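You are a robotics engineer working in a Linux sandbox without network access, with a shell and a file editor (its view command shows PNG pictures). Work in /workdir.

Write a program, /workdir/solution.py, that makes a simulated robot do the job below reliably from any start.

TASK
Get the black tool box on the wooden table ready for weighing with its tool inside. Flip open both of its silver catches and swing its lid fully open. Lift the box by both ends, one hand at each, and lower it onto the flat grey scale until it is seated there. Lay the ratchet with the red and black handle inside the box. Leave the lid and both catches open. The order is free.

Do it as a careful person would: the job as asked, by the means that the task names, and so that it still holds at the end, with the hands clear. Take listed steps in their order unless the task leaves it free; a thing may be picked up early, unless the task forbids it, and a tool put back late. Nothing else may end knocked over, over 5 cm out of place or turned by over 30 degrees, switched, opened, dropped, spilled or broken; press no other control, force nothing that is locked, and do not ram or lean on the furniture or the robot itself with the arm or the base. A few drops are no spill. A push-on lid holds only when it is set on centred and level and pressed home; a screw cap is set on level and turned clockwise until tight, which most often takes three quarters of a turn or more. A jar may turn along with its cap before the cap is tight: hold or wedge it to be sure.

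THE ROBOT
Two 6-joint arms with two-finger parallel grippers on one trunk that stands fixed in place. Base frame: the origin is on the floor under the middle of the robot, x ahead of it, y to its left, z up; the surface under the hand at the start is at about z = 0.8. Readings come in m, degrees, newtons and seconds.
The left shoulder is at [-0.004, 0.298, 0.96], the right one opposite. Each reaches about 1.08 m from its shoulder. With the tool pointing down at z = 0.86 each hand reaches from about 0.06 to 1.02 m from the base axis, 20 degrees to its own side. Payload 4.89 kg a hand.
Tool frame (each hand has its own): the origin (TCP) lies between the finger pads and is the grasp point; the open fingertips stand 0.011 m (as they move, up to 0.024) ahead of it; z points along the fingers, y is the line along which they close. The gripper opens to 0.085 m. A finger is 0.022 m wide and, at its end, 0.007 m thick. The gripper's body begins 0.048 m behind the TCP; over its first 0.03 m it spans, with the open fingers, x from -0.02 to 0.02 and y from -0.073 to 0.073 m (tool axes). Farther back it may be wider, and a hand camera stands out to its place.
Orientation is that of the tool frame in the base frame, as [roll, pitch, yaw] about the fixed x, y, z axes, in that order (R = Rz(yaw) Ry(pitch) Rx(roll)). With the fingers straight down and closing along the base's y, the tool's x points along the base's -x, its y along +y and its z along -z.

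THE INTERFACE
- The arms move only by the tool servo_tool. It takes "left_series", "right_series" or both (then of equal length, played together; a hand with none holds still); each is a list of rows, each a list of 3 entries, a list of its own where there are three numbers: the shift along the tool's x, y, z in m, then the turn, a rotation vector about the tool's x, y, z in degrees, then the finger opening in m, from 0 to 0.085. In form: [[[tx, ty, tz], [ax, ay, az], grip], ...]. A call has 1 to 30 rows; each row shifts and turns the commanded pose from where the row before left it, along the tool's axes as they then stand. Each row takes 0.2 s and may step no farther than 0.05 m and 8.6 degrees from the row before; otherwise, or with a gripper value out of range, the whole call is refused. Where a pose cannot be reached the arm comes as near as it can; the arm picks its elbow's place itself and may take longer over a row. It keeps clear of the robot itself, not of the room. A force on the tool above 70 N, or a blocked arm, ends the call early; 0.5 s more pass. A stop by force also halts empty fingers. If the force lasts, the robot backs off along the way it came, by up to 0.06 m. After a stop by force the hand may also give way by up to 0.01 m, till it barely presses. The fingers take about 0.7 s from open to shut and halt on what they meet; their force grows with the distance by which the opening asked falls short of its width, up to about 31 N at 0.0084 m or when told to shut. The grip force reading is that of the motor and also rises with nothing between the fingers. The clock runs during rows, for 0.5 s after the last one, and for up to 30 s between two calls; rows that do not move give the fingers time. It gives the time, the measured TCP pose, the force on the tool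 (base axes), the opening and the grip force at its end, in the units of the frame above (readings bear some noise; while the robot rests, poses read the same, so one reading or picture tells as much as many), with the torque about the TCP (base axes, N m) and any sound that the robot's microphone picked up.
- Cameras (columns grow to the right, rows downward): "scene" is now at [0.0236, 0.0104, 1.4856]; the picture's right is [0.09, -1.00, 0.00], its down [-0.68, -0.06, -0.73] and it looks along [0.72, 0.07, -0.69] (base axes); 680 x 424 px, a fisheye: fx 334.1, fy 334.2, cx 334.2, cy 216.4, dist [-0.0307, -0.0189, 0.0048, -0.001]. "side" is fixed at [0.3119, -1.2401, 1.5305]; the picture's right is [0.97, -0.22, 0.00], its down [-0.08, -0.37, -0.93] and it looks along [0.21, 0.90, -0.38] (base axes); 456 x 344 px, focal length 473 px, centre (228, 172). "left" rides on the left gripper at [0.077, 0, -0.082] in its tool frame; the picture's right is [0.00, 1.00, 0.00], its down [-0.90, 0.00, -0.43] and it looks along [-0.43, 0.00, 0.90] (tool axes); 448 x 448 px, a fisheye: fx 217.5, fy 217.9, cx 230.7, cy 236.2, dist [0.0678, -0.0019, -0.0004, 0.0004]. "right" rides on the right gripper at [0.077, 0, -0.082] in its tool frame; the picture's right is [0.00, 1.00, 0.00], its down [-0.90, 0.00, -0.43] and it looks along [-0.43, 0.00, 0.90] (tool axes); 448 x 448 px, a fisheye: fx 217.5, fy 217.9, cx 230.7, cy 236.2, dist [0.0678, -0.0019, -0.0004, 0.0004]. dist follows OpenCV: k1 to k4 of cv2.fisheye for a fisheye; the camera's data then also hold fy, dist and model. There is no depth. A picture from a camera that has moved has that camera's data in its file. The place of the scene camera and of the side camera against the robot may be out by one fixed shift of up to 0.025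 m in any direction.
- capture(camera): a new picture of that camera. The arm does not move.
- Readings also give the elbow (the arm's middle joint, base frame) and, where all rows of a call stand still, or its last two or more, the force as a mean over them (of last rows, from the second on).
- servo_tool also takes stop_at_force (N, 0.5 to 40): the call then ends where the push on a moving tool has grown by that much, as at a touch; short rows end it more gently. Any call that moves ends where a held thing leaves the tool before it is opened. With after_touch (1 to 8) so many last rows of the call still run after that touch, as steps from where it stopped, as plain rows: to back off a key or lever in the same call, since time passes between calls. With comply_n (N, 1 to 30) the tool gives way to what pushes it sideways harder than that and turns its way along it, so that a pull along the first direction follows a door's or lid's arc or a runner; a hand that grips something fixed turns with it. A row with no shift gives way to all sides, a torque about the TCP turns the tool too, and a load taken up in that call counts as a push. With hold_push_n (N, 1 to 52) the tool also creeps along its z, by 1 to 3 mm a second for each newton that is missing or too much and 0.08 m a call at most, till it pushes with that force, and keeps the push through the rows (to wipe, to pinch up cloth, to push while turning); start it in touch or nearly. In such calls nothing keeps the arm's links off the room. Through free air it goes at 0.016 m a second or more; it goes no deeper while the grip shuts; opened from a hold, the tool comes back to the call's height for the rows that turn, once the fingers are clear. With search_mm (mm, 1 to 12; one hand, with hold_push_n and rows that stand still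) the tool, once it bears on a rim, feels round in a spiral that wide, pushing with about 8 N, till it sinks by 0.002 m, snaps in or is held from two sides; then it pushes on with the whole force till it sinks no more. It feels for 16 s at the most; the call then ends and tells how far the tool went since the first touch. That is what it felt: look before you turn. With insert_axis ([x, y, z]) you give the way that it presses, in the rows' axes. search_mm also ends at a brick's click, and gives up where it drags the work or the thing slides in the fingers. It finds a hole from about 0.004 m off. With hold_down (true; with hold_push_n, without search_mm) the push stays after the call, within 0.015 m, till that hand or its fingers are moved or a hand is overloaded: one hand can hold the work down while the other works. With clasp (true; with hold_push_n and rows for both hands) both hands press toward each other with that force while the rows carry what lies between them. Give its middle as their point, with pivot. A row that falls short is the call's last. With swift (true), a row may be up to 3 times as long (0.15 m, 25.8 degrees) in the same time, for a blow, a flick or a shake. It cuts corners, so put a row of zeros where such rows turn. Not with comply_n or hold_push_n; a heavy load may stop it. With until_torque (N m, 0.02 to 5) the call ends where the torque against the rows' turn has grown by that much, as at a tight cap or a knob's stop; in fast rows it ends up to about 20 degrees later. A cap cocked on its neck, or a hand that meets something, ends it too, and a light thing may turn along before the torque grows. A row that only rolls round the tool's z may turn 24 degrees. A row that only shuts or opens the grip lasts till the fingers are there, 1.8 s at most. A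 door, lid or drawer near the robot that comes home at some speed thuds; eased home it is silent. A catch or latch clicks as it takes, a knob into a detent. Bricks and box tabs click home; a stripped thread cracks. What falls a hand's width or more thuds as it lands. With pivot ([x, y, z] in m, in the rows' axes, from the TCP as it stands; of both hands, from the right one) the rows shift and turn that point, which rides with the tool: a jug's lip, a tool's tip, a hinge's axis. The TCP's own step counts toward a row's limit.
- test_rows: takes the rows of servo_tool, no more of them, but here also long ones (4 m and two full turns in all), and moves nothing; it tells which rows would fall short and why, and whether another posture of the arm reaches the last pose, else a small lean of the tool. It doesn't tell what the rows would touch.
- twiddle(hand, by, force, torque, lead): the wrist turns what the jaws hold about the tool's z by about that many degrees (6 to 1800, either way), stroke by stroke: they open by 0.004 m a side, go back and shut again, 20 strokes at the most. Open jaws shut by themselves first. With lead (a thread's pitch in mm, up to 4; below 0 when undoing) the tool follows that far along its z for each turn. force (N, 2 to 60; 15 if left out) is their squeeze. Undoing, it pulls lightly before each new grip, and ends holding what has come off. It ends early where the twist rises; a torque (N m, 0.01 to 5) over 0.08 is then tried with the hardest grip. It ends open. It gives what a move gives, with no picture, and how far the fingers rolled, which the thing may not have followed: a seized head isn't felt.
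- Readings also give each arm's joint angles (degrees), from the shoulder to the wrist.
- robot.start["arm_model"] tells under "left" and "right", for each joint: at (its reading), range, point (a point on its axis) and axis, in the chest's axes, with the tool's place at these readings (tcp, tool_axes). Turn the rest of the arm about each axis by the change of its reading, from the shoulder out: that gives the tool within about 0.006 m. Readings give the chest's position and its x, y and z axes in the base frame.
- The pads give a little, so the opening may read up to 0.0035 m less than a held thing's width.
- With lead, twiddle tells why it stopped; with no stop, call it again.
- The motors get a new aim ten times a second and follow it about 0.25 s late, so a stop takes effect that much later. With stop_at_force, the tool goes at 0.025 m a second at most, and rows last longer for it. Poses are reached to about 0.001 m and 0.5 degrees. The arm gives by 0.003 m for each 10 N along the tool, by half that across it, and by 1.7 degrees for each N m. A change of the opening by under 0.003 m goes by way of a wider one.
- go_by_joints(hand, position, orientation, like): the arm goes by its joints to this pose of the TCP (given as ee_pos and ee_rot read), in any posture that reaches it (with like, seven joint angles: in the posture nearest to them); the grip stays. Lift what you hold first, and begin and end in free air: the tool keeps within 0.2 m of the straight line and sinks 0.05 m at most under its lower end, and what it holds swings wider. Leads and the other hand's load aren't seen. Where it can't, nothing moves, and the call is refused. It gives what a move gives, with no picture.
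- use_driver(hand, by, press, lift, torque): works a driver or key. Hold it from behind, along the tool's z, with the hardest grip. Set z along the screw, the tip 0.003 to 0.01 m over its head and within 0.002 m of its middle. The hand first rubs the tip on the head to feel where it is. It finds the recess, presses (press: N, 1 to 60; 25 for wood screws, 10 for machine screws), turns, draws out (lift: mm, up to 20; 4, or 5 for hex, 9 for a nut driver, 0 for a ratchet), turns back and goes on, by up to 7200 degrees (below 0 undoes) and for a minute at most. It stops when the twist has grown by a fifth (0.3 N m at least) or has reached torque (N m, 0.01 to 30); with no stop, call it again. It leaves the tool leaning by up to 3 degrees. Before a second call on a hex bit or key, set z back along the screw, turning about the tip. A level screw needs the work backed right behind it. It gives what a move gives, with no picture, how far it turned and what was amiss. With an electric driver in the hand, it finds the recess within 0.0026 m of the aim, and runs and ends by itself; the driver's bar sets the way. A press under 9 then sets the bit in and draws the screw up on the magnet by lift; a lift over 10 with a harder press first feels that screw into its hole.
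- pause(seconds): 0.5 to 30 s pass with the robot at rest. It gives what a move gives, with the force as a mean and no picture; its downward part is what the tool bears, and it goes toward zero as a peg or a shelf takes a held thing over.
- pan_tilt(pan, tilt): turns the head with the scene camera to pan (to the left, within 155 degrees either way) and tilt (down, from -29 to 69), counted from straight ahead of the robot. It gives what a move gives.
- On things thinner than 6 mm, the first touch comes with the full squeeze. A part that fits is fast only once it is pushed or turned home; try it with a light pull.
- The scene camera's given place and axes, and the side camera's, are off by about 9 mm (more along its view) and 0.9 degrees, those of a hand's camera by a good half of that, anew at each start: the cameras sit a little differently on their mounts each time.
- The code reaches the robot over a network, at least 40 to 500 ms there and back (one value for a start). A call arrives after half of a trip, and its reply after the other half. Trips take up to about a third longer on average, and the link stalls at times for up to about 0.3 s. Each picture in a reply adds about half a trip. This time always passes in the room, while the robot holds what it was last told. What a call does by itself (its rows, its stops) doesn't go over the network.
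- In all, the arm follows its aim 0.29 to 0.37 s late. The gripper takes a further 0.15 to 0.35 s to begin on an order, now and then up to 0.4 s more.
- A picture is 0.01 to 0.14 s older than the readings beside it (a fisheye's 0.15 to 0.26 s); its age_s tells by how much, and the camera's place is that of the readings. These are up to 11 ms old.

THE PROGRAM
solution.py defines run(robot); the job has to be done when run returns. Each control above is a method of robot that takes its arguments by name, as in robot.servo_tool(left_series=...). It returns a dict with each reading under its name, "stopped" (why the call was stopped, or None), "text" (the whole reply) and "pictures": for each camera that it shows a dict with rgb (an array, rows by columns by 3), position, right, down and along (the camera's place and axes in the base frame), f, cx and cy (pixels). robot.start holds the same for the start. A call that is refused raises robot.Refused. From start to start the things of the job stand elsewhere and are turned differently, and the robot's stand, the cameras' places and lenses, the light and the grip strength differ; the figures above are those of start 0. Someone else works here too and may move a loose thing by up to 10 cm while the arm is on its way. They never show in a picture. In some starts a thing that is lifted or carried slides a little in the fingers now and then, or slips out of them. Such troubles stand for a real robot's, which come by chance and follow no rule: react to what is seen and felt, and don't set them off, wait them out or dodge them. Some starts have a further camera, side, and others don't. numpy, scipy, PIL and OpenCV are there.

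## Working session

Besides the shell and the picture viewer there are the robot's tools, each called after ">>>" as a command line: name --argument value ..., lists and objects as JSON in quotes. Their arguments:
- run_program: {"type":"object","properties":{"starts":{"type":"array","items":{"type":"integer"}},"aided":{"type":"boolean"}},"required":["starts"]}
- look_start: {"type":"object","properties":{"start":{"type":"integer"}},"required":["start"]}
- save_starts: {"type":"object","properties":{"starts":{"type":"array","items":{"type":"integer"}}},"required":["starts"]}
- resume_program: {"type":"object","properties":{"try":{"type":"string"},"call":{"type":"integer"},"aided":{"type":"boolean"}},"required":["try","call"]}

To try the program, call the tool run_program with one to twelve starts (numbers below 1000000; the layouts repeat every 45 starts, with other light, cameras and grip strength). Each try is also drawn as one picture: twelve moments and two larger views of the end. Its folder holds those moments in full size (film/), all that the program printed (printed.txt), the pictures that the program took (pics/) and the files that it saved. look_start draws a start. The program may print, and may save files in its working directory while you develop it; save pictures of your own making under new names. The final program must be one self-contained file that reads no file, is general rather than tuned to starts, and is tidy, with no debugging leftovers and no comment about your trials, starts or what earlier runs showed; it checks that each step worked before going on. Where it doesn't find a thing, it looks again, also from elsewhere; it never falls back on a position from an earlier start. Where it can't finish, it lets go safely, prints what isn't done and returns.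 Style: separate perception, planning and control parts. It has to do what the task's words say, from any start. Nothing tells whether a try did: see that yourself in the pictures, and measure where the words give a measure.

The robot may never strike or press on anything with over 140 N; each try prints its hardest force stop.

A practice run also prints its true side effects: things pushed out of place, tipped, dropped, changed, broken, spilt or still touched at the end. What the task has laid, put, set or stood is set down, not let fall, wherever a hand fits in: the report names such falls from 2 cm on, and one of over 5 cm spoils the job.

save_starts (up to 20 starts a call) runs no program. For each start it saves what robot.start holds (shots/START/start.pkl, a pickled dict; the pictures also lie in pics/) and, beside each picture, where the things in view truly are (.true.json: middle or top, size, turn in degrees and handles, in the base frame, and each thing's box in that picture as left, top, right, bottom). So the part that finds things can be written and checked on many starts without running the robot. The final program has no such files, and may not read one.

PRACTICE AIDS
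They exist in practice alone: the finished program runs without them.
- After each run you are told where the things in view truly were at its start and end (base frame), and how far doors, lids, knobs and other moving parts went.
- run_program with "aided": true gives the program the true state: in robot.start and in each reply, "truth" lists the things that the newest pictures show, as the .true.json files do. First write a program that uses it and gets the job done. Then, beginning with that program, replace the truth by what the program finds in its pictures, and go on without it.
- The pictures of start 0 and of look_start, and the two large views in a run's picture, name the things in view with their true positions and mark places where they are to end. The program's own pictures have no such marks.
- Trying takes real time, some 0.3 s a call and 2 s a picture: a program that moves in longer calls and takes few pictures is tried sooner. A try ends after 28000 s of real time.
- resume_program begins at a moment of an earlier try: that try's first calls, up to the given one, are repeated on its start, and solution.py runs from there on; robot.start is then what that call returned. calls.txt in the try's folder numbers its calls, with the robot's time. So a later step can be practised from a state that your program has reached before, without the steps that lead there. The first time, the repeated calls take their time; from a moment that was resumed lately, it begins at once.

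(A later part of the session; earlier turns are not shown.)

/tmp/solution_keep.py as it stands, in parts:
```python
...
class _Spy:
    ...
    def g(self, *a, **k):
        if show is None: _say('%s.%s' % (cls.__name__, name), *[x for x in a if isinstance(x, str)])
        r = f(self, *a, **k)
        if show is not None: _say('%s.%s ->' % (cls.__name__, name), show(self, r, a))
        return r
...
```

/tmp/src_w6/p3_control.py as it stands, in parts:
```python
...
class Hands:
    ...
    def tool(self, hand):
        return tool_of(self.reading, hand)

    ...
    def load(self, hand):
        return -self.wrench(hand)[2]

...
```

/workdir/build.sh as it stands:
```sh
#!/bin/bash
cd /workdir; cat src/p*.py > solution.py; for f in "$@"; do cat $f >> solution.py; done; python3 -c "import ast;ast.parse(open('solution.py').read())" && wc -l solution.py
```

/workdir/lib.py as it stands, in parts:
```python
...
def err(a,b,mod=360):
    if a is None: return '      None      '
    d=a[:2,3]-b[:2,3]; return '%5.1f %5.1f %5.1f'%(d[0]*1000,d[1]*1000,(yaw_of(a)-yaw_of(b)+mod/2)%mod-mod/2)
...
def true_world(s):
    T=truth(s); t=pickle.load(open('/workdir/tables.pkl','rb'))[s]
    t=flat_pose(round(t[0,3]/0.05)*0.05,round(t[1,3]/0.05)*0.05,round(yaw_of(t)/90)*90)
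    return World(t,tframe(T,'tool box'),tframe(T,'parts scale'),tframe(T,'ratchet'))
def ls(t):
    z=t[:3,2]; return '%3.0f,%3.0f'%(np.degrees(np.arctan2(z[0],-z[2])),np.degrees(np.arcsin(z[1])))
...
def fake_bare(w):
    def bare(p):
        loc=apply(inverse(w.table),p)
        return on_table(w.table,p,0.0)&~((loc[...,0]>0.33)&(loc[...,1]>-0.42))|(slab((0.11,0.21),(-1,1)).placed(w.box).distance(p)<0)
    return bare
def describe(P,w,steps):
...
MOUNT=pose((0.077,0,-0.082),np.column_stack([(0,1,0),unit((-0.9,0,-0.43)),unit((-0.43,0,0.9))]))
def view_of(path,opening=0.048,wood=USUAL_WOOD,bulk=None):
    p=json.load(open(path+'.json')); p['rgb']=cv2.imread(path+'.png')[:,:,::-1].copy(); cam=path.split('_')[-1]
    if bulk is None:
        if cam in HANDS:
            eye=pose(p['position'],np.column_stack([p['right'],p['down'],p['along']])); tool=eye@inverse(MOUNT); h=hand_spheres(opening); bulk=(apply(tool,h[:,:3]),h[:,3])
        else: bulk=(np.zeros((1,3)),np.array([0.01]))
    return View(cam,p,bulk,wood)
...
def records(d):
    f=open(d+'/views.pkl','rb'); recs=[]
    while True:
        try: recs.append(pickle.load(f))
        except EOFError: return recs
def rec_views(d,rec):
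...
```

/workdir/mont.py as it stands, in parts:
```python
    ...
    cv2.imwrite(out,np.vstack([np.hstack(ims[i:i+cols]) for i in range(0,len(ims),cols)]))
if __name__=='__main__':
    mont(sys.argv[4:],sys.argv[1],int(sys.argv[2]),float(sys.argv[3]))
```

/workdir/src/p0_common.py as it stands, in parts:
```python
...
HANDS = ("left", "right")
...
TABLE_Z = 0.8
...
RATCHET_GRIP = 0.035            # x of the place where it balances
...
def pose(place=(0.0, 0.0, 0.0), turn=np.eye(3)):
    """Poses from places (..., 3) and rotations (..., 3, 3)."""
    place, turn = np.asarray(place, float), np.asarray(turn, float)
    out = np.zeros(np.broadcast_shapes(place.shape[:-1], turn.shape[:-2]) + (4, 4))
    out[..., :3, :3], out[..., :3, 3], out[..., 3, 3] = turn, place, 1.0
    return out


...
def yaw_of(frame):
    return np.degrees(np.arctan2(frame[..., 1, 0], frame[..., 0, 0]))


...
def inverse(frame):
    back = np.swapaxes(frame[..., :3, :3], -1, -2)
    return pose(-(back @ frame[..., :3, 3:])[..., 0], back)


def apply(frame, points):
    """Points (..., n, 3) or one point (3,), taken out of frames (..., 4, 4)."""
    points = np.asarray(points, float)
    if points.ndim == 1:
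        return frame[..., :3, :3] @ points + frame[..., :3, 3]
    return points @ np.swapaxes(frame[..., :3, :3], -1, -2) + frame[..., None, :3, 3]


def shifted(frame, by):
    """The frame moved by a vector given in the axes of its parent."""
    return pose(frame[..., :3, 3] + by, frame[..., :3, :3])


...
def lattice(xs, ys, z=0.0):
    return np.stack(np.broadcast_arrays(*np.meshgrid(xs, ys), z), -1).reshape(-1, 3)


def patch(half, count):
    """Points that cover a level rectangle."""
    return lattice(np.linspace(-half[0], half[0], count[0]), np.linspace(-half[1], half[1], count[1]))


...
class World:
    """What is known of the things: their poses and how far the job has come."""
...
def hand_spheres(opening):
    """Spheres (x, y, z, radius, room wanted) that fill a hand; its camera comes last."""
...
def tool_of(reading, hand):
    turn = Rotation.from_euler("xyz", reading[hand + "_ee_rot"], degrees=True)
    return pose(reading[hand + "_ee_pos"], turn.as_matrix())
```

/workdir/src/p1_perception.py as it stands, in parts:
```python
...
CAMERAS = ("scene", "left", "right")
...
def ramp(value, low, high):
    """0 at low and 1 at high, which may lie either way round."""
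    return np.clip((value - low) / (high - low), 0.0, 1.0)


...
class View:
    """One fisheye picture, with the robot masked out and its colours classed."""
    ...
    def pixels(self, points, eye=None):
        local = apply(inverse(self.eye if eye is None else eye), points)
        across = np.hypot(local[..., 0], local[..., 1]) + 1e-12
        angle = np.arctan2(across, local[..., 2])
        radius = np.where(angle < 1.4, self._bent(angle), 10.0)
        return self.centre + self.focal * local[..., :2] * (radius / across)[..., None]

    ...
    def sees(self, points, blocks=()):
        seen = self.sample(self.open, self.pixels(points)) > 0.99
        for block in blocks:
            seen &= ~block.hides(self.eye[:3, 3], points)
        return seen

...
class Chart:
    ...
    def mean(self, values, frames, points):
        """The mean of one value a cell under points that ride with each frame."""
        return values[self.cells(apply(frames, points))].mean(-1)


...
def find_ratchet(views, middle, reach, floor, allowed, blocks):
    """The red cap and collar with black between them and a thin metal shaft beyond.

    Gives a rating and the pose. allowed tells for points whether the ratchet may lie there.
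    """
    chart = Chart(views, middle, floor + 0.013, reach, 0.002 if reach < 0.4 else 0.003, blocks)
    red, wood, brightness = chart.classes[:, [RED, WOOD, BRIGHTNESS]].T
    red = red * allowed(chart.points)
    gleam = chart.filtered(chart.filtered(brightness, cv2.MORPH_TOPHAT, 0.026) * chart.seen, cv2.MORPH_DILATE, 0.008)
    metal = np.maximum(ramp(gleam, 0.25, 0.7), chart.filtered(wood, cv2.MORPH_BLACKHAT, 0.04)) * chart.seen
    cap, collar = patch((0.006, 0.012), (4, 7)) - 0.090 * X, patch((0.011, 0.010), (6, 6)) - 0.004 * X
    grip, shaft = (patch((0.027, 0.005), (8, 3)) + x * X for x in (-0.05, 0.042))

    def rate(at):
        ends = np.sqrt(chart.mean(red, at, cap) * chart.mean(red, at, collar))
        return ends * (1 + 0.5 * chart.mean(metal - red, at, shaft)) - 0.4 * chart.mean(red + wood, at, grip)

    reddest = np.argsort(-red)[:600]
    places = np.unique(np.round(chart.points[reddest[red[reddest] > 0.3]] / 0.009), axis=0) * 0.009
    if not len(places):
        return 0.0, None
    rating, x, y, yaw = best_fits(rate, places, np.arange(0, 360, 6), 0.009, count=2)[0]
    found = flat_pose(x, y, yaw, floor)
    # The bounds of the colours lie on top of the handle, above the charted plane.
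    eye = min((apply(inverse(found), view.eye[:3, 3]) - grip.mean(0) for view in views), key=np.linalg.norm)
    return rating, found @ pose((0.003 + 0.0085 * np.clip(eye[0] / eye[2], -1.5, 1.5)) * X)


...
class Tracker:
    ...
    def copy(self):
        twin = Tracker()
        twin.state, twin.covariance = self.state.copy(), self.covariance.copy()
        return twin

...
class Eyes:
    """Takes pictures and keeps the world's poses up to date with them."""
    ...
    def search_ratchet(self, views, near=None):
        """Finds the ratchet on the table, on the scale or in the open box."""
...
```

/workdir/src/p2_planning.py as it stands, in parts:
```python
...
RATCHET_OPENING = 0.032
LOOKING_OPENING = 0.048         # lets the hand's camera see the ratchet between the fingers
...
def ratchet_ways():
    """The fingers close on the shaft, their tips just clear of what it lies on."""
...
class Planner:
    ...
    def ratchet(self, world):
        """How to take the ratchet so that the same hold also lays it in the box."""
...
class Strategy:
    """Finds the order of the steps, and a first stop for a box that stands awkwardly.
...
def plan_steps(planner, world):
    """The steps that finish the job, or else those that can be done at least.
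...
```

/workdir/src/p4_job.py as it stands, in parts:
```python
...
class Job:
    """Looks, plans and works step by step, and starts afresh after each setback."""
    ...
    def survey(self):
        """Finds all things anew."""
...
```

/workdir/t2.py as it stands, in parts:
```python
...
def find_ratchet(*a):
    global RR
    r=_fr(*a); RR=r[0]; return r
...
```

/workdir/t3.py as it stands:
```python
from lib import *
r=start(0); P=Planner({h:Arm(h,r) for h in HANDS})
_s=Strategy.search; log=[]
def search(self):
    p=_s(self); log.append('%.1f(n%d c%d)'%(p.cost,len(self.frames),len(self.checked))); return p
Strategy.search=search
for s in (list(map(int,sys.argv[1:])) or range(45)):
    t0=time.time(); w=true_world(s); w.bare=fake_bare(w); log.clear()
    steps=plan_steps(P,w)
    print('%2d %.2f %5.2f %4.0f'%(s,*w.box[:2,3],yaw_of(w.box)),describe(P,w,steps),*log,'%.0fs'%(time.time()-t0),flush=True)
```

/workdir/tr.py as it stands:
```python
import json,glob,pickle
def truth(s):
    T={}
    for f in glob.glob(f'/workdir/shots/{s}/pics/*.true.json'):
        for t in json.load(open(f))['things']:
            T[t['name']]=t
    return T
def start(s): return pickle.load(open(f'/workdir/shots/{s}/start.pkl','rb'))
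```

View /tmp/m98.png

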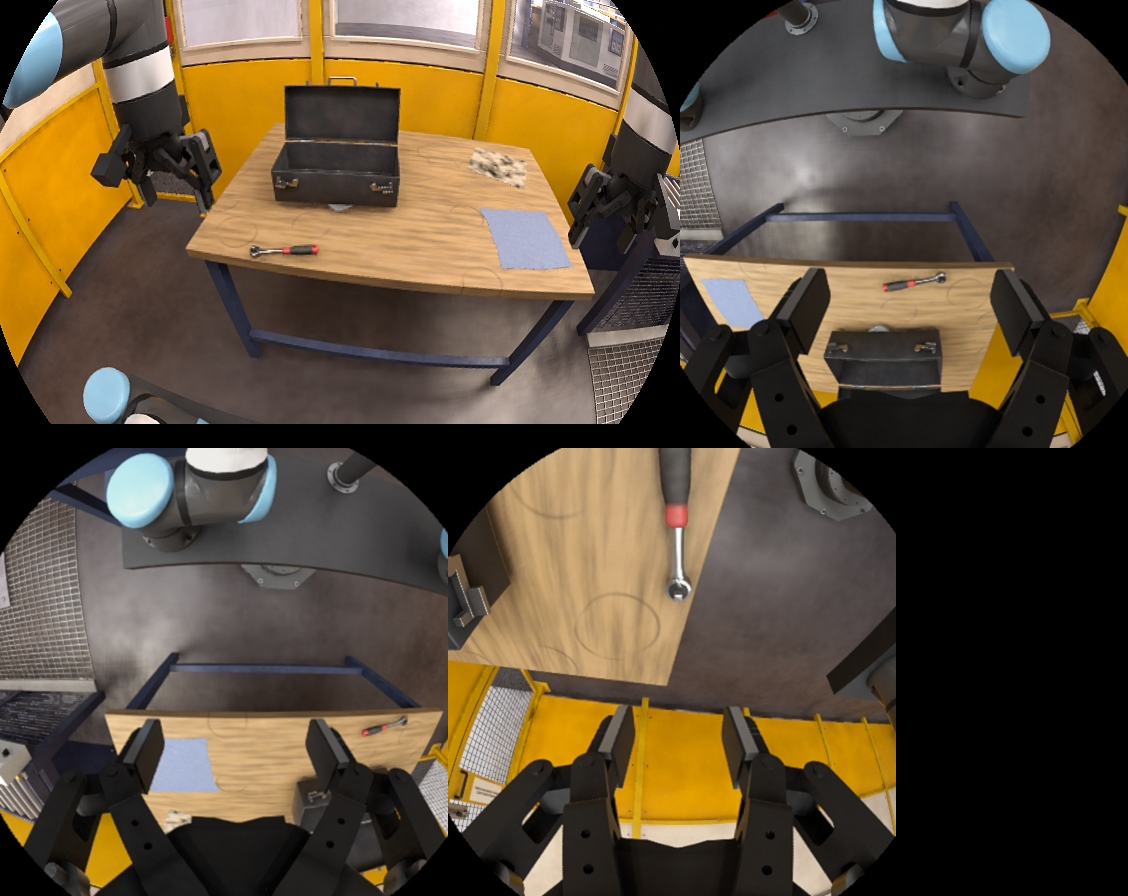

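View /tmp/m99.png

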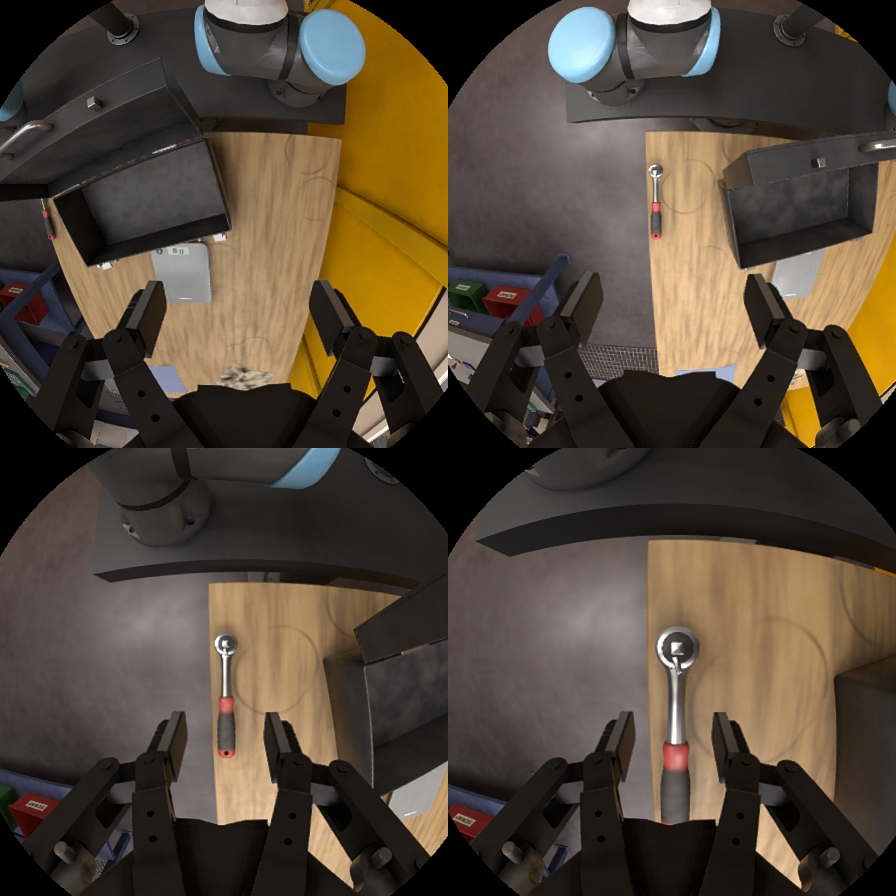

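```bash
cd /workdir && cat > t17.py <<'EOF'
from lib import *
# which ratchet parts does the hand camera see, for each way of picking / dragging / after laying
p=json.load(open('runs/024_start99/pics/223_right.json')); rgb=cv2.imread('runs/024_start99/pics/223_right.png')[:,:,::-1].copy()
def seen(tool,opening=LOOKING_OPENING):
    eye=tool@MOUNT; q=dict(p,rgb=rgb,position=eye[:3,3],right=eye[:3,0],down=eye[:3,1],along=eye[:3,2]); h=hand_spheres(opening)
    v=View('right',q,(apply(tool,h[:,:3]),h[:,3]))
    xs=np.arange(-0.095,0.1,0.01)
    return ''.join('#' if s else '.' for s in v.sees(xs[:,None]*X+0.013*Z))
w=ratchet_ways()
for t,c in zip(w.tools,w.costs):
    print(ls(t[1]),'camera toward %+.0f'%t[1][0,0],seen(t[0]),seen(shifted(t[1],0.05*Z)),seen(t[0],RATCHET_OPENING),'%.1f'%c)
EOF
python3 t17.py; python3 t3.py 17 8 9; grep -l . runs/*_start62/printed.txt runs/*_start17/printed.txt | xargs tail -n 5
```

```text
  0,  0 camera toward -1 #################### #################### #################### 0.0
  0,  0 camera toward +1 #################### #################### #################### 0.0
 15,  0 camera toward -1 #################### #################### #################### 0.4
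 15,  0 camera toward +1 #################### ...################# #################### 0.4
-15,  0 camera toward -1 #################### #################### #################### 0.4
-15,  0 camera toward +1 #################### #################### #################### 0.4
 30,  0 camera toward -1 .################### ..################## .################### 1.4
 30,  0 camera toward +1 #################### ......############## #################### 1.4
-30,  0 camera toward -1 #################### #################### #################### 1.4
-30,  0 camera toward +1 #################### #################### #################### 1.4
17 0.92 -0.11   76 SLIDE[6.3 L-21,-28R18,-0→0.81,-0.05,30] open[0.0 0.0 1.2@103] rat[0.2] pinch[2.2 L20,10R20,10→S 0.91,0.20,-14] inf(n63 c0) 11.8(n111 c23) inf(n63 c0) 4s
 8 0.93 -0.17   85 SLIDE[6.3 L-21,-28R18,-0→0.81,-0.05,30] open[0.0 0.0 1.2@103] rat[0.2] pinch[6.9 L30,-20R30,20→S 0.96,0.18,-9] inf(n63 c0) 27.3(n111 c62) inf(n63 c0) 4s
 9 0.89  0.16 -162 clasp[1.9 L0,18R-30,-18→0.36,0.15,180] open[0.0 0.0 0.3@103] rat[0.4] pinch[1.5 L20,0R20,0→S 0.61,0.13,-142] 8.4(n63 c14) 5.0(n205 c20) 8s
==> runs/015_start62/printed.txt <==
plan: carry(0.81,-0.05,30) open ratchet carryS(0.01,-0.00,165) 4s
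The open box stands on the scale with the ratchet in it.
calls 124 clock 319.0

==> runs/012_start17/printed.txt <==
Setback: a move was stopped: stopped in row 8 (right hand): the force on the tool changed by as much as was asked; the commanded pose now lies on the row's line, as far along as the tool got.
plan: carry(0.84,-0.06,60) open ratchet carry(0.78,-0.06,15) carryS(-0.02,0.01,-30) 3s
Setback: a move was stopped: stopped in row 7 (right hand): the force on the tool changed by as much as was asked; the commanded pose now lies on the row's line, as far along as the tool got.
Not done: both catches open, the lid open, the ratchet in the box, the box on the scale.
calls 179 clock 542.5

==> runs/013_start17/printed.txt <==
plan: carry(0.81,-0.05,30) open ratchet carryS(-0.02,0.01,-30) 3s
The open box stands on the scale with the ratchet in it.
calls 126 clock 308.3
```

View /workdir/runs/024_start107/film.png

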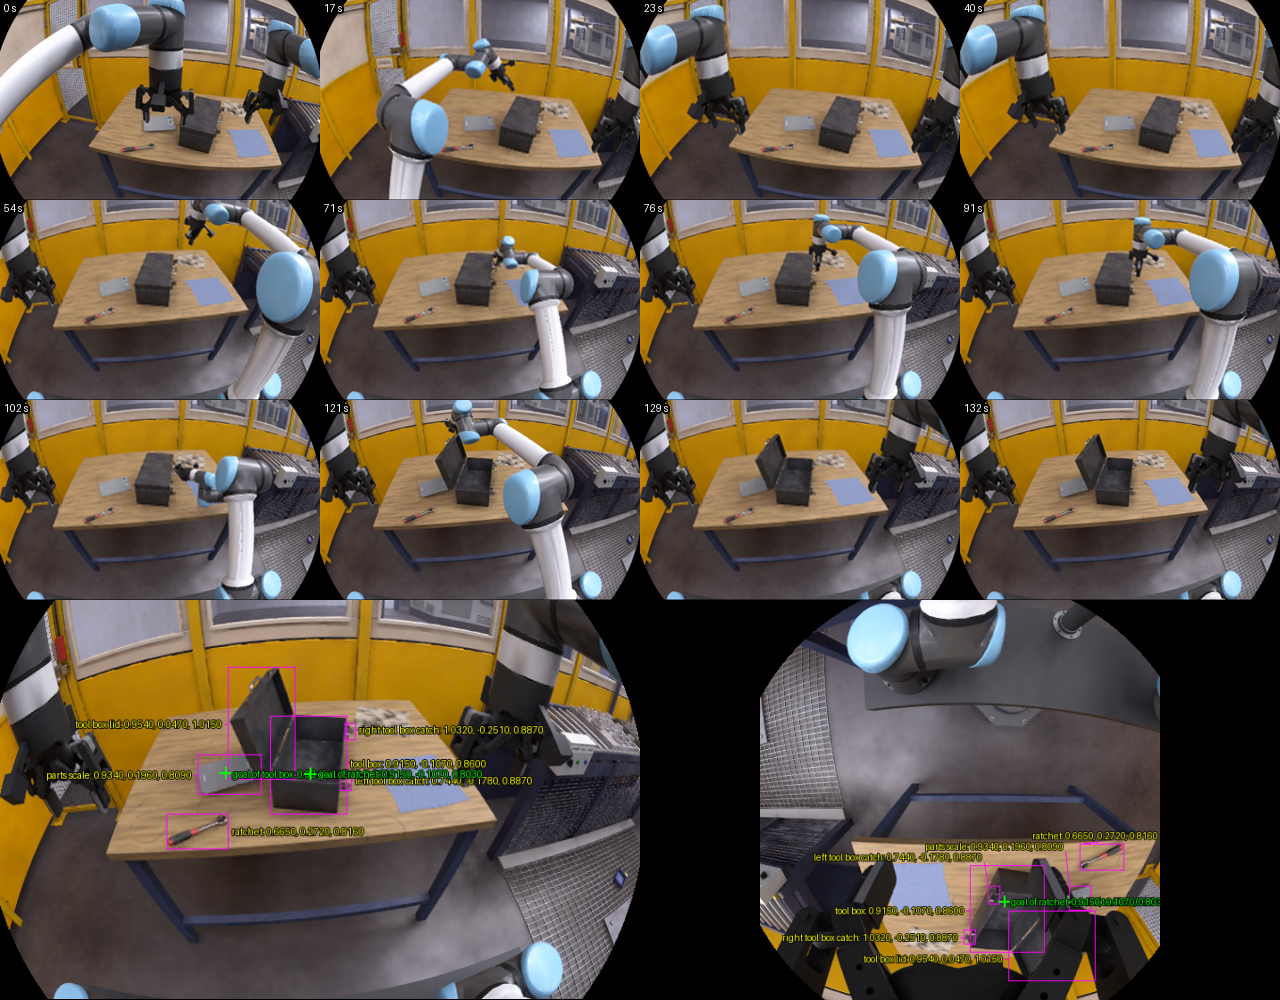

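```bash
cd /workdir && python3 - <<'EOF'
def rep(p,a,b):
    s=open(p).read(); assert s.count(a)==1,(p,a,s.count(a)); open(p,'w').write(s.replace(a,b))
P1='src/p1_perception.py'
rep(P1,'''    Gives a rating and the pose. allowed tells for points whether the ratchet may lie there.
''','''    Gives a rating and the pose. allowed tells for points whether the ratchet may lie there.
    As far as the cap is hidden, the shaft has to stand in for it.
''')
rep(P1,'''        ends = np.sqrt(chart.mean(red, at, cap) * chart.mean(red, at, collar))
        return ends * (1 + 0.5 * chart.mean(metal - red, at, shaft)) - 0.4 * chart.mean(red + wood, at, grip)
''','''        steel = chart.mean(metal - red, at, shaft)
        stand_in = 0.6 * chart.mean(~chart.seen, at, cap) * ramp(steel, 0.3, 1.0)
        ends = np.sqrt((chart.mean(red, at, cap) + stand_in) * chart.mean(red, at, collar))
        return ends * (1 + 0.5 * steel) - 0.4 * chart.mean(red + wood, at, grip)
''')
EOF
cat > t18.py <<'EOF'
from lib import *
# close hand views of the ratchet from traced runs: fit with the cap in view and with it masked
rows=[]
for d in sorted(glob.glob('runs/01[567]_start*')):
    try: recs=records(d)
    except Exception as e: continue
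    for rec in recs:
        w=rec['world']
        if len(rec['cams'])!=1 or rec['cams'][0][0]=='scene' or w['ratchet'] is None or w['ratchet_inside'] or not w['lid']: continue
        eye=rec['cams'][0][1]
        if np.linalg.norm(eye[:2,3]-w['ratchet'][:2,3])>0.16: continue
        try: vs,tr=rec_views(d,rec)
        except Exception as e: continue
        W=World(**w); e=Eyes(None,W); e.tracker=tr; near=W.ratchet
        if not e.search_ratchet(vs,near): print(d,rec['n'],'not found'); continue
        full=W.ratchet; out=[]
        for cut in (-0.075,-0.04,-0.02):
            v=vs[0]; keep=v.open.copy()
            pts=apply(full,np.array([(cut,-.08,.013),(cut,.08,.013),(-.2,.08,.013),(-.2,-.08,.013)])); pts=np.concatenate([np.linspace(a,b,10) for a,b in zip(pts,np.roll(pts,-1,0))])
            cv2.fillPoly(v.open,[np.clip(v.pixels(pts),-500,1000).astype(np.int32)],0)
            W.ratchet=near; ok=e.search_ratchet(vs,near); v.open=keep
            m=inverse(full)@W.ratchet; g=apply(m,RATCHET_GRIP*X)-RATCHET_GRIP*X
            out.append('%5.1f %5.1f %5.1f'%(g[0]*1000,g[1]*1000,yaw_of(m)) if ok else '      lost       ')
        print(d[5:],rec['n'],'h%.2f'%(eye[2,3]-0.8),' | '.join(out),flush=True)
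EOF
time python3 t18.py
```

```text
015_start60 79 h0.29   0.8   0.8  -0.0 |   0.8   0.8  -0.0 |   0.8   0.8  -0.0
015_start60 81 h0.14  -0.9   8.4   6.0 |  -0.9   8.0  10.7 |  -0.9   8.0  10.7
015_start61 43 h0.29  -1.6  -0.9  -0.8 |  -1.6  -0.9  -0.8 |  -1.7  -0.2  -0.4
015_start61 45 h0.14   0.1  -0.8  -0.4 |   0.1  -0.8  -0.4 |   0.1  -0.8  -0.4
015_start62 66 h0.31   0.0  -0.3   1.5 |   0.0  -0.3   1.5 |   0.0  -0.3   1.5
015_start62 68 h0.16   0.5  -2.0  -2.6 |   0.5  -2.0  -2.6 |   0.5  -2.0  -2.6
015_start64 76 h0.31  -2.3  -0.2  -1.5 |  -2.3  -0.2  -1.5 |  -0.0  -0.2  -0.4
015_start64 78 h0.16   0.5  -0.7  -1.1 |   0.5  -0.7  -1.1 |   0.5  -0.7  -1.1
015_start65 43 h0.31   1.1   1.3   1.1 |   1.1   1.3   1.1 |   1.5   1.3   1.5
015_start65 45 h0.16   2.7  -0.1  -0.4 |   2.7  -0.1  -0.4 |   2.7  -0.1  -0.4
015_start66 80 h0.31  -1.0   0.7   0.4 |  -1.0   0.7   0.4 |   6.6   0.8   0.8
015_start66 82 h0.16   3.4  -2.4  -1.1 |   3.4  -2.4  -1.1 |   6.8  -0.9   1.0
015_start67 74 h0.31  -2.8  -0.2   0.0 |  -2.8  -0.2   0.0 |  -0.0   0.2   0.4
015_start67 76 h0.16   0.4  -0.0   0.4 |   0.4  -0.0   0.4 |   0.4  -0.0   0.4
015_start68 44 h0.31  -2.2   1.3  -0.9 |  -2.2   1.3  -0.9 |   0.5   1.4   1.8
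015_start68 46 h0.16   0.0   0.0   0.0 |   0.0   0.0   0.0 |   2.5  -1.8  -0.7
015_start68 49 h0.29  -0.0   0.0   0.0 |  -0.0   0.0   0.0 |  -0.0   0.0   0.0
015_start68 51 h0.14   0.8   0.1   3.8 |   0.8   0.1   3.8 |   0.8   0.1   3.8
015_start69 42 h0.31  -2.2   1.2   0.7 |  -2.2   1.2   0.7 |   1.5   0.2  -0.8
015_start69 44 h0.16   1.4  -0.6  -1.9 |   1.4  -0.6  -1.9 |   1.4  -0.6  -1.9
015_start70 68 h0.31  -0.5   0.7   1.5 |  -0.5   0.7   1.5 |  -0.5   0.7   1.5
015_start70 70 h0.16   0.4  -0.9  -1.9 |   0.4  -0.9  -1.9 |   0.6  -1.6   0.4
015_start70 73 h0.31  -0.1  -0.5  -0.7 |  -0.1  -0.5  -0.7 |  -0.1  -0.5  -0.7
015_start70 75 h0.16   1.6   4.9   6.4 |   1.6   4.9   6.4 |   1.6   4.9   6.4
015_start71 80 h0.31  -2.8   0.6   0.4 |  -2.8   0.6   0.4 |  -2.8   0.6   0.4
015_start71 82 h0.16   1.1  -1.1  -1.9 |   1.1  -1.1  -1.9 |   1.1  -1.1  -1.9
016_start73 44 h0.31  -1.1   0.2   0.4 |  -1.1   0.2   0.4 |   1.1   0.3   0.4
016_start73 46 h0.16   0.6  -0.4   1.1 |   0.6  -0.4   1.1 |   0.6  -0.4   1.1
016_start74 160 h0.34  -0.0  -1.4   0.4 |  -0.0  -1.4   0.4 |   1.6  -1.5   0.4
016_start74 162 h0.19   1.1   0.0   0.0 |   1.1   0.0   0.0 |   2.7  -0.3  -0.5
016_start75 129 h0.30  -1.1   0.3   1.5 |  -1.1   0.3   1.5 |  -1.1   0.3   1.5
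016_start75 131 h0.16   0.0   0.4   0.5 |   0.0   0.4   0.5 |   0.0   0.4   0.5
runs/016_start75 149 not found
016_start75 151 h0.32  -1.5   1.0   0.7 |  -1.5   1.0   0.7 |  -1.5   0.5  -0.0
016_start75 153 h0.18   0.7   1.0   1.8 |   0.7   1.0   1.8 |   1.2   0.1   0.1
016_start76 44 h0.31  -0.8   1.2   0.7 |  -0.8   1.2   0.7 |  -0.0   0.2   0.4
016_start76 46 h0.16   1.4   0.7   1.1 |   1.4   0.7   1.1 |   1.4   0.7   1.1
016_start77 75 h0.31  -1.5  -0.6  -0.7 |  -1.5  -0.6  -0.7 |  -0.3  -0.1  -0.7
016_start77 77 h0.16   1.1   0.8   0.5 |   1.1   0.8   0.5 |   1.1   0.8   0.5
016_start77 120 h0.31  -0.3   0.7  -2.3 |  -0.3   0.7  -2.3 |   0.8  -0.4   0.4
016_start77 122 h0.16   2.0  -0.2   0.8 |   2.0  -0.2   0.8 |  10.4  -0.3   0.0
016_start78 85 h0.31  -1.7   0.5   0.7 |  -1.7   0.5   0.7 |   1.9  -0.2  -1.1
016_start78 87 h0.16  -0.0  -1.0  -1.5 |  -0.0  -1.0  -1.5 |  -0.0  -1.0  -1.5
016_start79 74 h0.29  -2.3   1.2   1.9 |  -2.3   1.2   1.9 |  -0.0   0.7   1.1
016_start79 76 h0.14   0.0   0.7   1.1 |   0.0   0.7   1.1 |   0.0   0.7   1.1
016_start80 45 h0.31  -1.5   0.5  -0.4 |  -1.5   0.5  -0.4 |  -1.5   0.5  -0.4
016_start80 47 h0.16  -1.2  -2.2  -3.4 |  -1.2  -2.2  -3.4 |  -0.0  -0.3  -0.4
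016_start81 38 h0.31  -2.2   0.1  -0.7 |  -2.2   0.1  -0.7 |   0.6   0.3   0.4
016_start81 40 h0.16   0.6   0.0  -0.0 |   0.6   0.0  -0.0 |   0.6   0.0  -0.0
016_start82 66 h0.31   0.5   0.6   1.1 |   0.5   0.6   1.1 |  -0.8  -0.7   0.4
016_start82 68 h0.16  -0.0   0.5   0.8 |  -0.0   0.5   0.8 |   0.0   0.5   0.8
016_start83 46 h0.31  -1.3  -0.5   1.1 |  -1.3  -0.5   1.1 |  -1.3  -0.5   1.1
016_start83 48 h0.16  -0.0  -0.0  -0.0 |  -0.0  -0.0  -0.0 |   1.2  -0.3  -0.7
016_start83 56 h0.31  -0.5   0.7   0.9 |  -0.5   0.7   0.9 |   0.5   0.9   1.5
016_start83 58 h0.16   1.0   0.8   1.5 |   1.0   0.8   1.5 |   1.0   0.8   1.5
017_start84 73 h0.31   0.0  -0.0  -0.0 |   0.0  -0.0  -0.0 |   0.0  -0.0  -0.0
017_start84 75 h0.16  -0.8  -0.7  -2.2 |  -0.8  -0.7  -2.2 |  -0.4  -0.1  -0.7
017_start85 44 h0.31  -1.6   0.9   0.4 |  -1.6   0.9   0.4 |   6.2   0.6   1.5
017_start85 46 h0.16   3.3   0.5   0.8 |   3.3   0.5   0.8 |   9.4   1.2   2.2
017_start86 83 h0.31   1.1   1.4   1.5 |   1.1   1.4   1.5 |   1.1   1.4   1.5
017_start86 85 h0.16   3.9   0.0   0.4 |   3.9   0.0   0.4 |   7.7  -0.3   0.4
017_start87 71 h0.31   0.1   0.2   1.1 |   0.1   0.2   1.1 |   0.1   0.2   1.1
017_start87 73 h0.16   0.5  -0.4  -0.8 |   0.5  -0.4  -0.8 |   0.5  -0.4  -0.8
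017_start87 89 h0.31  -0.6  -0.1   0.0 |  -0.6  -0.1   0.0 |   0.0   0.0   0.0
017_start87 91 h0.16   1.1   0.1   0.8 |   1.1   0.1   0.8 |   1.1   0.1   0.8
017_start88 69 h0.31  -0.1  -0.4  -1.5 |  -0.1  -0.4  -1.5 |  -0.1  -0.4  -1.5
017_start88 71 h0.16   1.6   3.3   5.9 |   1.6   3.3   5.9 |   1.6   3.3   5.9
017_start89 104 h0.31   1.3  -0.2  -0.0 |   1.3  -0.2  -0.0 |   1.3  -0.2  -0.0
017_start89 106 h0.16   2.5   1.1   0.3 |   2.5   1.1   0.3 |   9.7   0.4  -0.8
017_start90 103 h0.31  -0.8  -1.8  -0.4 |  -0.8  -1.8  -0.4 |  -0.2  -1.1  -0.0
017_start90 105 h0.16   1.0   0.0   1.1 |   1.0   0.0   1.1 |   1.0   0.0   1.1
017_start91 61 h0.31   0.7   1.4   0.7 |   0.7   1.4   0.7 |   4.9   2.0   1.3
017_start91 63 h0.16   4.2  -0.9  -0.4 |   4.2  -0.9  -0.4 |   8.7   1.2   1.5
017_start92 105 h0.32  -0.7   0.9   0.0 |  -0.7   0.9   0.0 |   1.6   0.2  -0.7
017_start92 107 h0.18   0.0  -0.5  -1.9 |   0.0  -0.5  -1.9 |   0.8  -1.4  -1.9
017_start93 44 h0.31  -0.6   0.2  -0.4 |  -0.6   0.2  -0.4 |  -0.5   0.1   0.2
017_start93 46 h0.16  -0.0   0.5   0.7 |  -0.0   0.5   0.7 |  -0.0   0.5   0.7
017_start94 75 h0.31  -1.0   0.6   0.0 |  -1.0   0.6   0.0 |  -1.0   0.4  -0.4
017_start94 77 h0.16   0.5   0.6   0.9 |   0.5   0.6   0.9 |   0.5   0.6   0.9
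017_start95 70 h0.29   2.2  -0.0   0.8 |   2.2  -0.0   0.8 |   2.0   0.4   0.4
017_start95 72 h0.14   6.1   1.8   1.9 |   6.1   1.8   1.9 |   9.0   1.3   0.4
real	1m31.919s
user	1m29.821s
sys	0m0.301s
```

```bash
cd /workdir && python3 - <<'EOF'
def rep(p,a,b):
    s=open(p).read(); assert s.count(a)==1,(p,a,s.count(a)); open(p,'w').write(s.replace(a,b))
P1='src/p1_perception.py'
rep(P1,'''        stand_in = 0.6 * chart.mean(~chart.seen, at, cap) * ramp(steel, 0.3, 1.0)
''','''        stand_in = 0.7 * chart.mean(~chart.seen, at, cap) * ramp(steel, 0.2, 0.6)
''')
rep(P1,'''        return ends * (1 + 0.5 * steel) - 0.4 * chart.mean(red + wood, at, grip)
''','''        astray = 0.4 * chart.mean(red + wood, at, grip) + stand_in * chart.mean(wood, at, flanks)
        return ends * (1 + 0.5 * steel) - astray
''')
rep(P1,'''    grip, shaft = (patch((0.027, 0.005), (8, 3)) + x * X for x in (-0.05, 0.042))
''','''    grip, shaft = (patch((0.027, 0.005), (8, 3)) + x * X for x in (-0.05, 0.042))
    flanks = patch((0.027, 0.013), (8, 9)) - 0.05 * X
''')
EOF
python3 t18.py > /tmp/o18.txt; python3 - <<'EOF'
import numpy as np,re
rows=[l for l in open('/tmp/o18.txt') if '|' in l]
print(sum('lost' in l for l in rows),'lost of',len(rows))
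A=np.array([[float(x) for x in l.replace('|',' ').split()[3:]] for l in rows if 'lost' not in l])
print(np.abs(A).mean(0).round(1)); print(np.abs(A).max(0).round(1))
for l,a in zip(rows,A):
    if max(abs(a[1]),abs(a[4]),abs(a[7]))>3 or max(abs(a[2]),abs(a[5]),abs(a[8]))>4: print(l,end='')
EOF
```

```text
0 lost of 80
[1.2 0.7 0.7 1.1 0.7 1.  2.8 0.8 1.2]
[ 5.5  5.1  4.9  5.5  4.9  6.4 82.5  5.8  7.1]
015_start60 81 h0.14  -0.4   4.9   2.3 |  -0.3   2.6   2.3 |  -0.1   5.8   7.1
015_start70 75 h0.16   1.4   5.1   4.9 |   1.6   4.9   6.4 |   1.6   4.9   6.4
```

```bash
cd /workdir && grep -E " -?[0-9]{2}\.[0-9] " /tmp/o18.txt; python3 - <<'EOF'
from lib import *
for d,pic,s in (('runs/024_start98','200_left',8),('runs/024_start99','223_right',9),('runs/024_start99','221_right',9)):
    v=view_of(f'{d}/pics/{pic}'); T=truth(s); w=true_world(s)
    r,f=find_ratchet([v],w.ratchet[:3,3],0.24,TABLE_Z,lambda p:np.ones(len(p)),[])
    print(pic,round(r,2),err(f,w.ratchet))
EOF
sed -n 1,30p t2.py
```

```text
016_start77 122 h0.16   0.8  -0.2  -0.4 |   1.2  -0.8  -0.8 |  10.4  -0.3   0.0
017_start85 46 h0.16  -0.0  -0.0  -0.0 |  -0.0  -0.0  -0.0 |  82.5  -2.9  -1.3
200_left 1.05   2.7 -12.9   0.5
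223_right 0.98  -4.9  -4.1   1.5
221_right 0.95  -4.1  -5.9  -0.1
from lib import *
_fr=find_ratchet
def find_ratchet(*a):
    global RR
    r=_fr(*a); RR=r[0]; return r
exec('',globals())
import lib; lib.find_ratchet=find_ratchet
for s in (list(map(int,sys.argv[1:])) or range(60)):
    t0=time.time()
    r=start(s); T=truth(s); arms={h:Arm(h,r) for h in HANDS}; b=bulk_of(r,arms)
    w=World(); E=Eyes(None,w); views=E.views(CAMERAS,b,r['pictures'])
    ok=E.search_table(views) and E.search_box(views)
    if not ok: print(s,'fail'); continue
    E.search_scale(views); E.search_ratchet(views)
    print('%2d'%s,'T %.3f %.3f %5.1f'%(*w.table[:2,3],yaw_of(w.table)),'| B',err(w.box,tframe(T,'tool box'),180),'| S',err(w.scale,tframe(T,'parts scale')),'| R %.2f'%RR,err(w.ratchet,tframe(T,'ratchet')),'%.1fs'%(time.time()-t0),flush=True)
```

```bash
cd /workdir && python3 t2.py > /tmp/o2.txt; cut -d'|' -f1,4 /tmp/o2.txt | awk '{printf "%s %s %s %s %s; ", $1,$8,$9,$10,$11} NR%4==0{print ""}'; ./build.sh dev.py
```

```text
0 0.79 -3.3 -4.1 -0.1; 1 0.62 -1.0 -8.0 -0.9; 2 0.94 -3.7 -2.1 -1.1; 3 0.95 -0.2 -0.4 -0.3; 
4 0.89 -2.8 0.4 0.3; 5 0.72 2.9 -2.7 1.1; 6 0.63 -3.4 -1.3 0.7; 7 0.79 3.5 -1.5 -0.5; 
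8 0.74 -5.6 0.7 -1.0; 9 0.78 0.8 -3.4 -0.5; 10 0.82 0.2 1.2 -0.1; 11 0.56 3.3 -0.1 -0.7; 
12 0.74 -2.3 -3.2 -0.4; 13 0.80 1.8 -7.1 -0.1; 14 0.74 1.7 -4.3 0.7; 15 0.76 -9.0 -8.1 -0.1; 
16 0.88 1.3 -6.1 -0.6; 17 0.68 2.0 -1.6 -2.4; 18 0.82 -30.1 -72.3 -8.6; 19 0.80 -3.1 0.7 0.5; 
20 0.54 -0.4 -8.7 0.1; 21 0.91 -1.7 -4.3 0.1; 22 0.69 0.8 -1.8 -0.0; 23 0.84 6.6 -2.9 0.7; 
24 0.80 -1.4 -4.3 0.4; 25 0.62 0.5 -0.8 -1.1; 26 0.96 -4.9 -3.3 -0.4; 27 0.68 4.5 1.1 0.8; 
28 0.65 0.4 -1.4 -0.0; 29 0.89 2.5 -7.6 -0.2; 30 0.35 -10.7 4.0 -1.0; 31 1.00 -3.3 -6.2 0.6; 
32 0.94 -4.8 -9.2 -1.9; 33 0.83 -2.4 1.1 0.9; 34 0.79 -3.4 2.1 -0.1; 35 0.84 -0.0 -1.9 -0.5; 
36 0.36 3.6 -1.7 0.9; 37 0.88 -6.0 -6.2 1.5; 38 0.84 -8.4 1.2 -1.5; 39 0.92 3.8 0.5 0.8; 
40 0.87 -5.6 -6.0 1.2; 41 0.86 -1.2 -7.4 0.4; 42 0.70 3.6 -0.6 -1.0; 43 0.68 -2.2 0.0 -0.2; 
44 0.64 5.9 3.2 0.4; 45 0.84 2.3 -0.9 -0.1; 46 0.63 3.1 -1.5 0.1; 47 0.95 -0.7 -4.1 -1.1; 
48 0.98 7.1 -3.2 0.9; 49 0.83 -0.6 -3.8 -0.1; 50 0.74 6.2 -6.4 1.1; 51 0.38 -1.5 2.7 -0.8; 
52 0.78 -0.9 -4.5 1.4; 53 0.88 -4.5 -2.0 -0.2; 54 0.78 1.6 0.5 0.6; 55 0.76 -1.3 -0.7 0.2; 
56 0.55 -6.2 7.3 -1.5; 57 0.79 -2.2 -4.2 -0.4; 58 0.85 0.1 -1.5 0.3; 59 0.87 -3.5 -6.0 -0.0; 
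2331 solution.py
```

>>> run_program --starts '[107,101]' --aided true

```text
start 107: the program ran to its end; ended at 335 s after 128 calls; force stops 0; side effects: none; picture: runs/025_start107/film.png
truly, at the start (base frame, m): left tool box catch middle [0.763, -0.183, 0.918], turned to 0.0 degrees (shut 0.0, open 80.0); right tool box catch middle [1.012, -0.246, 0.918], turned to 0.0 degrees (shut 0.0, open 80.0); tool box lid middle [0.914, -0.111, 0.952], turned to -0.0 degrees (shut 0.0, open 105.0); tool box middle [0.915, -0.107, 0.86], turned 76.0 degrees; parts scale middle [0.934, 0.196, 0.809], turned 16.0 degrees; ratchet middle [0.665, 0.272, 0.816], turned -64.0 degrees
truly, at the end (base frame, m): left tool box catch middle [0.839, 0.373, 0.905], turned to 80.0 degrees (shut 0.0, open 80.0); right tool box catch middle [0.766, 0.086, 0.905], turned to 80.0 degrees (shut 0.0, open 80.0); tool box lid middle [1.064, 0.163, 1.033], turned to 105.0 degrees (shut 0.0, open 105.0); tool box middle [0.91, 0.202, 0.878], turned -14.0 degrees; parts scale middle [0.934, 0.196, 0.809], turned 16.0 degrees; ratchet middle [0.918, 0.227, 0.838], turned 75.0 degrees; inside of the tool box top [0.91, 0.202, 0.821], turned -14.0 degrees
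truly, parts that move: left tool box catch turns from 0 (shut) to 80 (open) degrees: 0 at the start, 0 to 80 on the way, 80 at the end; right tool box catch turns from 0 (shut) to 80 (open) degrees: 0 at the start, 0 to 80 on the way, 80 at the end; tool box lid turns from 0 (shut) to 105 (open) degrees: -0 at the start, -0 to 105 on the way, 105 at the end; parts scale tare button slides from 0 (shut) to 2 (open) mm: -0 at the start, -0 to -0 on the way, -0 at the end
plan: carry(0.81,-0.05,30) open ratchet carryS(-0.02,0.01,-30) 3s
The open box stands on the scale with the ratchet in it.
calls 128 clock 334.8

start 101: the program ran to its end; ended at 316 s after 122 calls; force stops 0; side effects: none; picture: runs/025_start101/film.png
truly, at the start (base frame, m): left tool box catch middle [0.937, 0.352, 0.918], turned to 0.0 degrees (shut 0.0, open 80.0); right tool box catch middle [0.68, 0.353, 0.918], turned to 0.0 degrees (shut 0.0, open 80.0); tool box lid middle [0.808, 0.246, 0.952], turned to -0.0 degrees (shut 0.0, open 105.0); tool box middle [0.808, 0.242, 0.86], turned -90.0 degrees; parts scale middle [0.428, 0.192, 0.809], turned 52.0 degrees; ratchet middle [0.705, -0.27, 0.816], turned 105.0 degrees
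truly, at the end (base frame, m): left tool box catch middle [0.321, 0.354, 0.905], turned to 80.0 degrees (shut 0.0, open 80.0); right tool box catch middle [0.287, 0.059, 0.905], turned to 80.0 degrees (shut 0.0, open 80.0); tool box lid middle [0.572, 0.175, 1.033], turned to 105.0 degrees (shut 0.0, open 105.0); tool box middle [0.414, 0.194, 0.878], turned -7.0 degrees; parts scale middle [0.428, 0.192, 0.809], turned 52.0 degrees; ratchet middle [0.412, 0.171, 0.838], turned -97.0 degrees; inside of the tool box top [0.414, 0.194, 0.821], turned -7.0 degrees
truly, parts that move: left tool box catch turns from 0 (shut) to 80 (open) degrees: 0 at the start, 0 to 80 on the way, 80 at the end; right tool box catch turns from 0 (shut) to 80 (open) degrees: 0 at the start, 0 to 80 on the way, 80 at the end; tool box lid turns from 0 (shut) to 105 (open) degrees: -0 at the start, -0 to 105 on the way, 105 at the end; parts scale tare button slides from 0 (shut) to 2 (open) mm: -0 at the start, -0 to -0 on the way, -0 at the end
plan: carry(0.81,0.10,-60) open carryS(-0.01,0.01,-60) ratchet 6s
The open box stands on the scale with the ratchet in it.
calls 122 clock 314.8
```

>>> save_starts --starts '[107]'

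```text
shots/107: start.pkl, pics/000_scene.true.json, pics/000_right.true.json, pics/000_left.true.json, pics/000_side.true.json
```

```bash
cd /workdir && cat tr.py && ls runs/024_start107/pics/*.png | tr '\n' ' ' && cat runs/024_start107/pics/000_left.json && head -30 runs/024_start107/calls.txt | tr '\n' ';'
```

```text
import json,glob,pickle
def truth(s):
    T={}
    for f in glob.glob(f'/workdir/shots/{s}/pics/*.true.json'):
        for t in json.load(open(f))['things']:
            T[t['name']]=t
    return T
def start(s): return pickle.load(open(f'/workdir/shots/{s}/start.pkl','rb'))
runs/024_start107/pics/000_left.png runs/024_start107/pics/000_right.png runs/024_start107/pics/000_scene.png runs/024_start107/pics/000_side.png runs/024_start107/pics/004_left.png runs/024_start107/pics/008_left.png runs/024_start107/pics/012_right.png runs/024_start107/pics/015_right.png runs/024_start107/pics/019_scene.png runs/024_start107/pics/020_left.png runs/024_start107/pics/021_right.png runs/024_start107/pics/025_right.png runs/024_start107/pics/034_right.png runs/024_start107/pics/043_right.png runs/024_start107/pics/053_right.png runs/024_start107/pics/054_scene.png runs/024_start107/pics/059_scene.png runs/024_start107/pics/060_left.png runs/024_start107/pics/061_right.png {"position": [0.3035, 0.0775, 1.3408], "right": [-0.0002, 1.0, -0.0011], "down": [0.9026, 0.0007, 0.4305], "along": [0.4305, -0.001, -0.9026], "f": 217.5, "cx": 230.7, "cy": 236.2, "fy": 217.9, "dist": [0.0678, -0.0019, -0.0004, 0.0004], "model": "fisheye", "age_s": 0.159}1 3.5 s servo_tool;2 8.4 s servo_tool;3 8.6 s capture;4 12.8 s servo_tool;5 17.1 s servo_tool;6 17.3 s capture;7 23.0 s servo_tool;8 27.5 s servo_tool;9 27.7 s capture;10 33.5 s servo_tool;11 33.7 s capture;12 40.0 s servo_tool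;13 41.6 s pan_tilt;14 41.8 s capture;15 42.2 s capture;16 42.5 s capture;17 54.1 s servo_tool;18 58.4 s servo_tool;19 58.6 s capture;20 63.2 s servo_tool;21 67.5 s servo_tool;22 70.8 s servo_tool;23 72.7 s servo_tool;24 76.1 s servo_tool;25 76.4 s capture;26 81.0 s servo_tool;27 85.3 s servo_tool;28 88.9 s servo_tool;29 90.8 s servo_tool;30 95.9 s servo_tool;
```

```bash
cd /workdir && cat > replay.py <<'EOF'
from lib import *
import copy
def pic_of(path):
    p=json.load(open(path+'.json')); p['rgb']=cv2.imread(path+'.png')[:,:,::-1].copy(); return p
class Replay:
    """Feeds a try's stored pictures to the program; the hands are put where the pictures say."""
    def __init__(s,d,n):
        s.start=start(n); s.paths=[p[:-4] for p in sorted(glob.glob(d+'/pics/*.png'))]
        for c in CAMERAS: s.start['pictures'][c]=pic_of(d+'/pics/000_'+c)
        s.paths=[p for p in s.paths if '/000_' not in p]; s.r=copy.copy(s.start)
        s.tools={h:tool_of(s.start,h) for h in HANDS}
    def reading(s):
        r=dict(s.r,stopped=None)
        for h in HANDS:
            r[h+'_ee_pos']=s.tools[h][:3,3]; r[h+'_ee_rot']=Rotation.from_matrix(s.tools[h][:3,:3]).as_euler('xyz',degrees=True)
        return r
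    def servo_tool(s,**k):
        for h in HANDS:
            for t,a,g in k.get(h+'_series',[]):
                s.tools[h]=s.tools[h]@pose(t,Rotation.from_rotvec(a,degrees=True).as_matrix()); s.r[h+'_width']=g
        return s.reading()
    def pan_tilt(s,**k): return s.reading()
    def capture(s,camera):
        p=s.paths.pop(0); assert p.endswith(camera),(p,camera)
        pic=pic_of(p)
        if camera in HANDS: print('  ',p[-9:],'off by %.3f'%np.linalg.norm((s.tools[camera]@MOUNT)[:3,3]-pic['position']))
        return dict(s.reading(),pictures={camera:pic})
if __name__=='__main__':
    d,n=sys.argv[1],int(sys.argv[2]); job=Job(Replay(d,n)); job.survey(); w=job.world; t=true_world(n%45)
    print('box',err(w.box,t.box),'scale',err(w.scale,t.scale),'rat',err(w.ratchet,t.ratchet),'table',err(w.table,t.table))
    P=job.planner; _s=Strategy.search
    def search(self):
        p=_s(self); print('  search %.1f (n%d c%d)'%(p.cost,len(self.frames),len(self.checked))); return p
    Strategy.search=search
    print(describe(P,w,plan_steps(P,w)))
    pts=lattice(np.arange(1.5,0.3,-0.005),np.arange(0.8,-0.8,-0.005),0.8); im=w.bare(pts).reshape(320,-1).T
    cv2.imwrite('/tmp/bare.png',cv2.resize(im.astype(np.uint8)*255,None,fx=2,fy=2))
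    for name,w2 in (('true table',replace(w,table=t.table)),('true box',replace(w,box=t.box)),('true scale',replace(w,scale=t.scale)),('fake bare',replace(w,bare=fake_bare(t)))):
        print(name); print(describe(P,w2,plan_steps(P,w2)))
EOF
python3 replay.py runs/024_start107 107
```

```text
   /004_left off by 0.002
   /008_left off by 0.003
   012_right off by 0.006
   015_right off by 0.005
   /020_left off by 0.002
   021_right off by 0.002
box   0.4  -0.3  -0.2 scale   2.1   2.4  -3.5 rat   2.4  -7.7   0.2 table   0.9  -1.6  -0.0
  search inf (n63 c0)
  search inf (n80 c107)
  search inf (n63 c0)
open[0.0 0.4 2.2@95]
true table
  search inf (n63 c0)
  search inf (n80 c107)
  search inf (n63 c0)
open[0.0 0.4 2.2@95]
true box
  search inf (n63 c0)
  search inf (n80 c107)
  search inf (n63 c0)
open[0.0 0.4 2.2@95]
true scale
  search inf (n63 c0)
  search 11.3 (n78 c14)
  search inf (n63 c0)
SLIDE[6.3 L-21,-28R18,-0→0.81,-0.05,30] open[0.0 0.0 1.2@103] rat[0.2] pinch[2.2 L20,10R20,10→S 0.91,0.20,-14]
fake bare
  search inf (n63 c0)
  search 11.5 (n115 c16)
  search inf (n63 c0)
SLIDE[6.3 L-21,-28R18,-0→0.81,-0.10,30] open[0.0 0.0 0.9@103] rat[0.4] pinch[3.0 L20,10R20,10→S 0.91,0.21,-18]
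```

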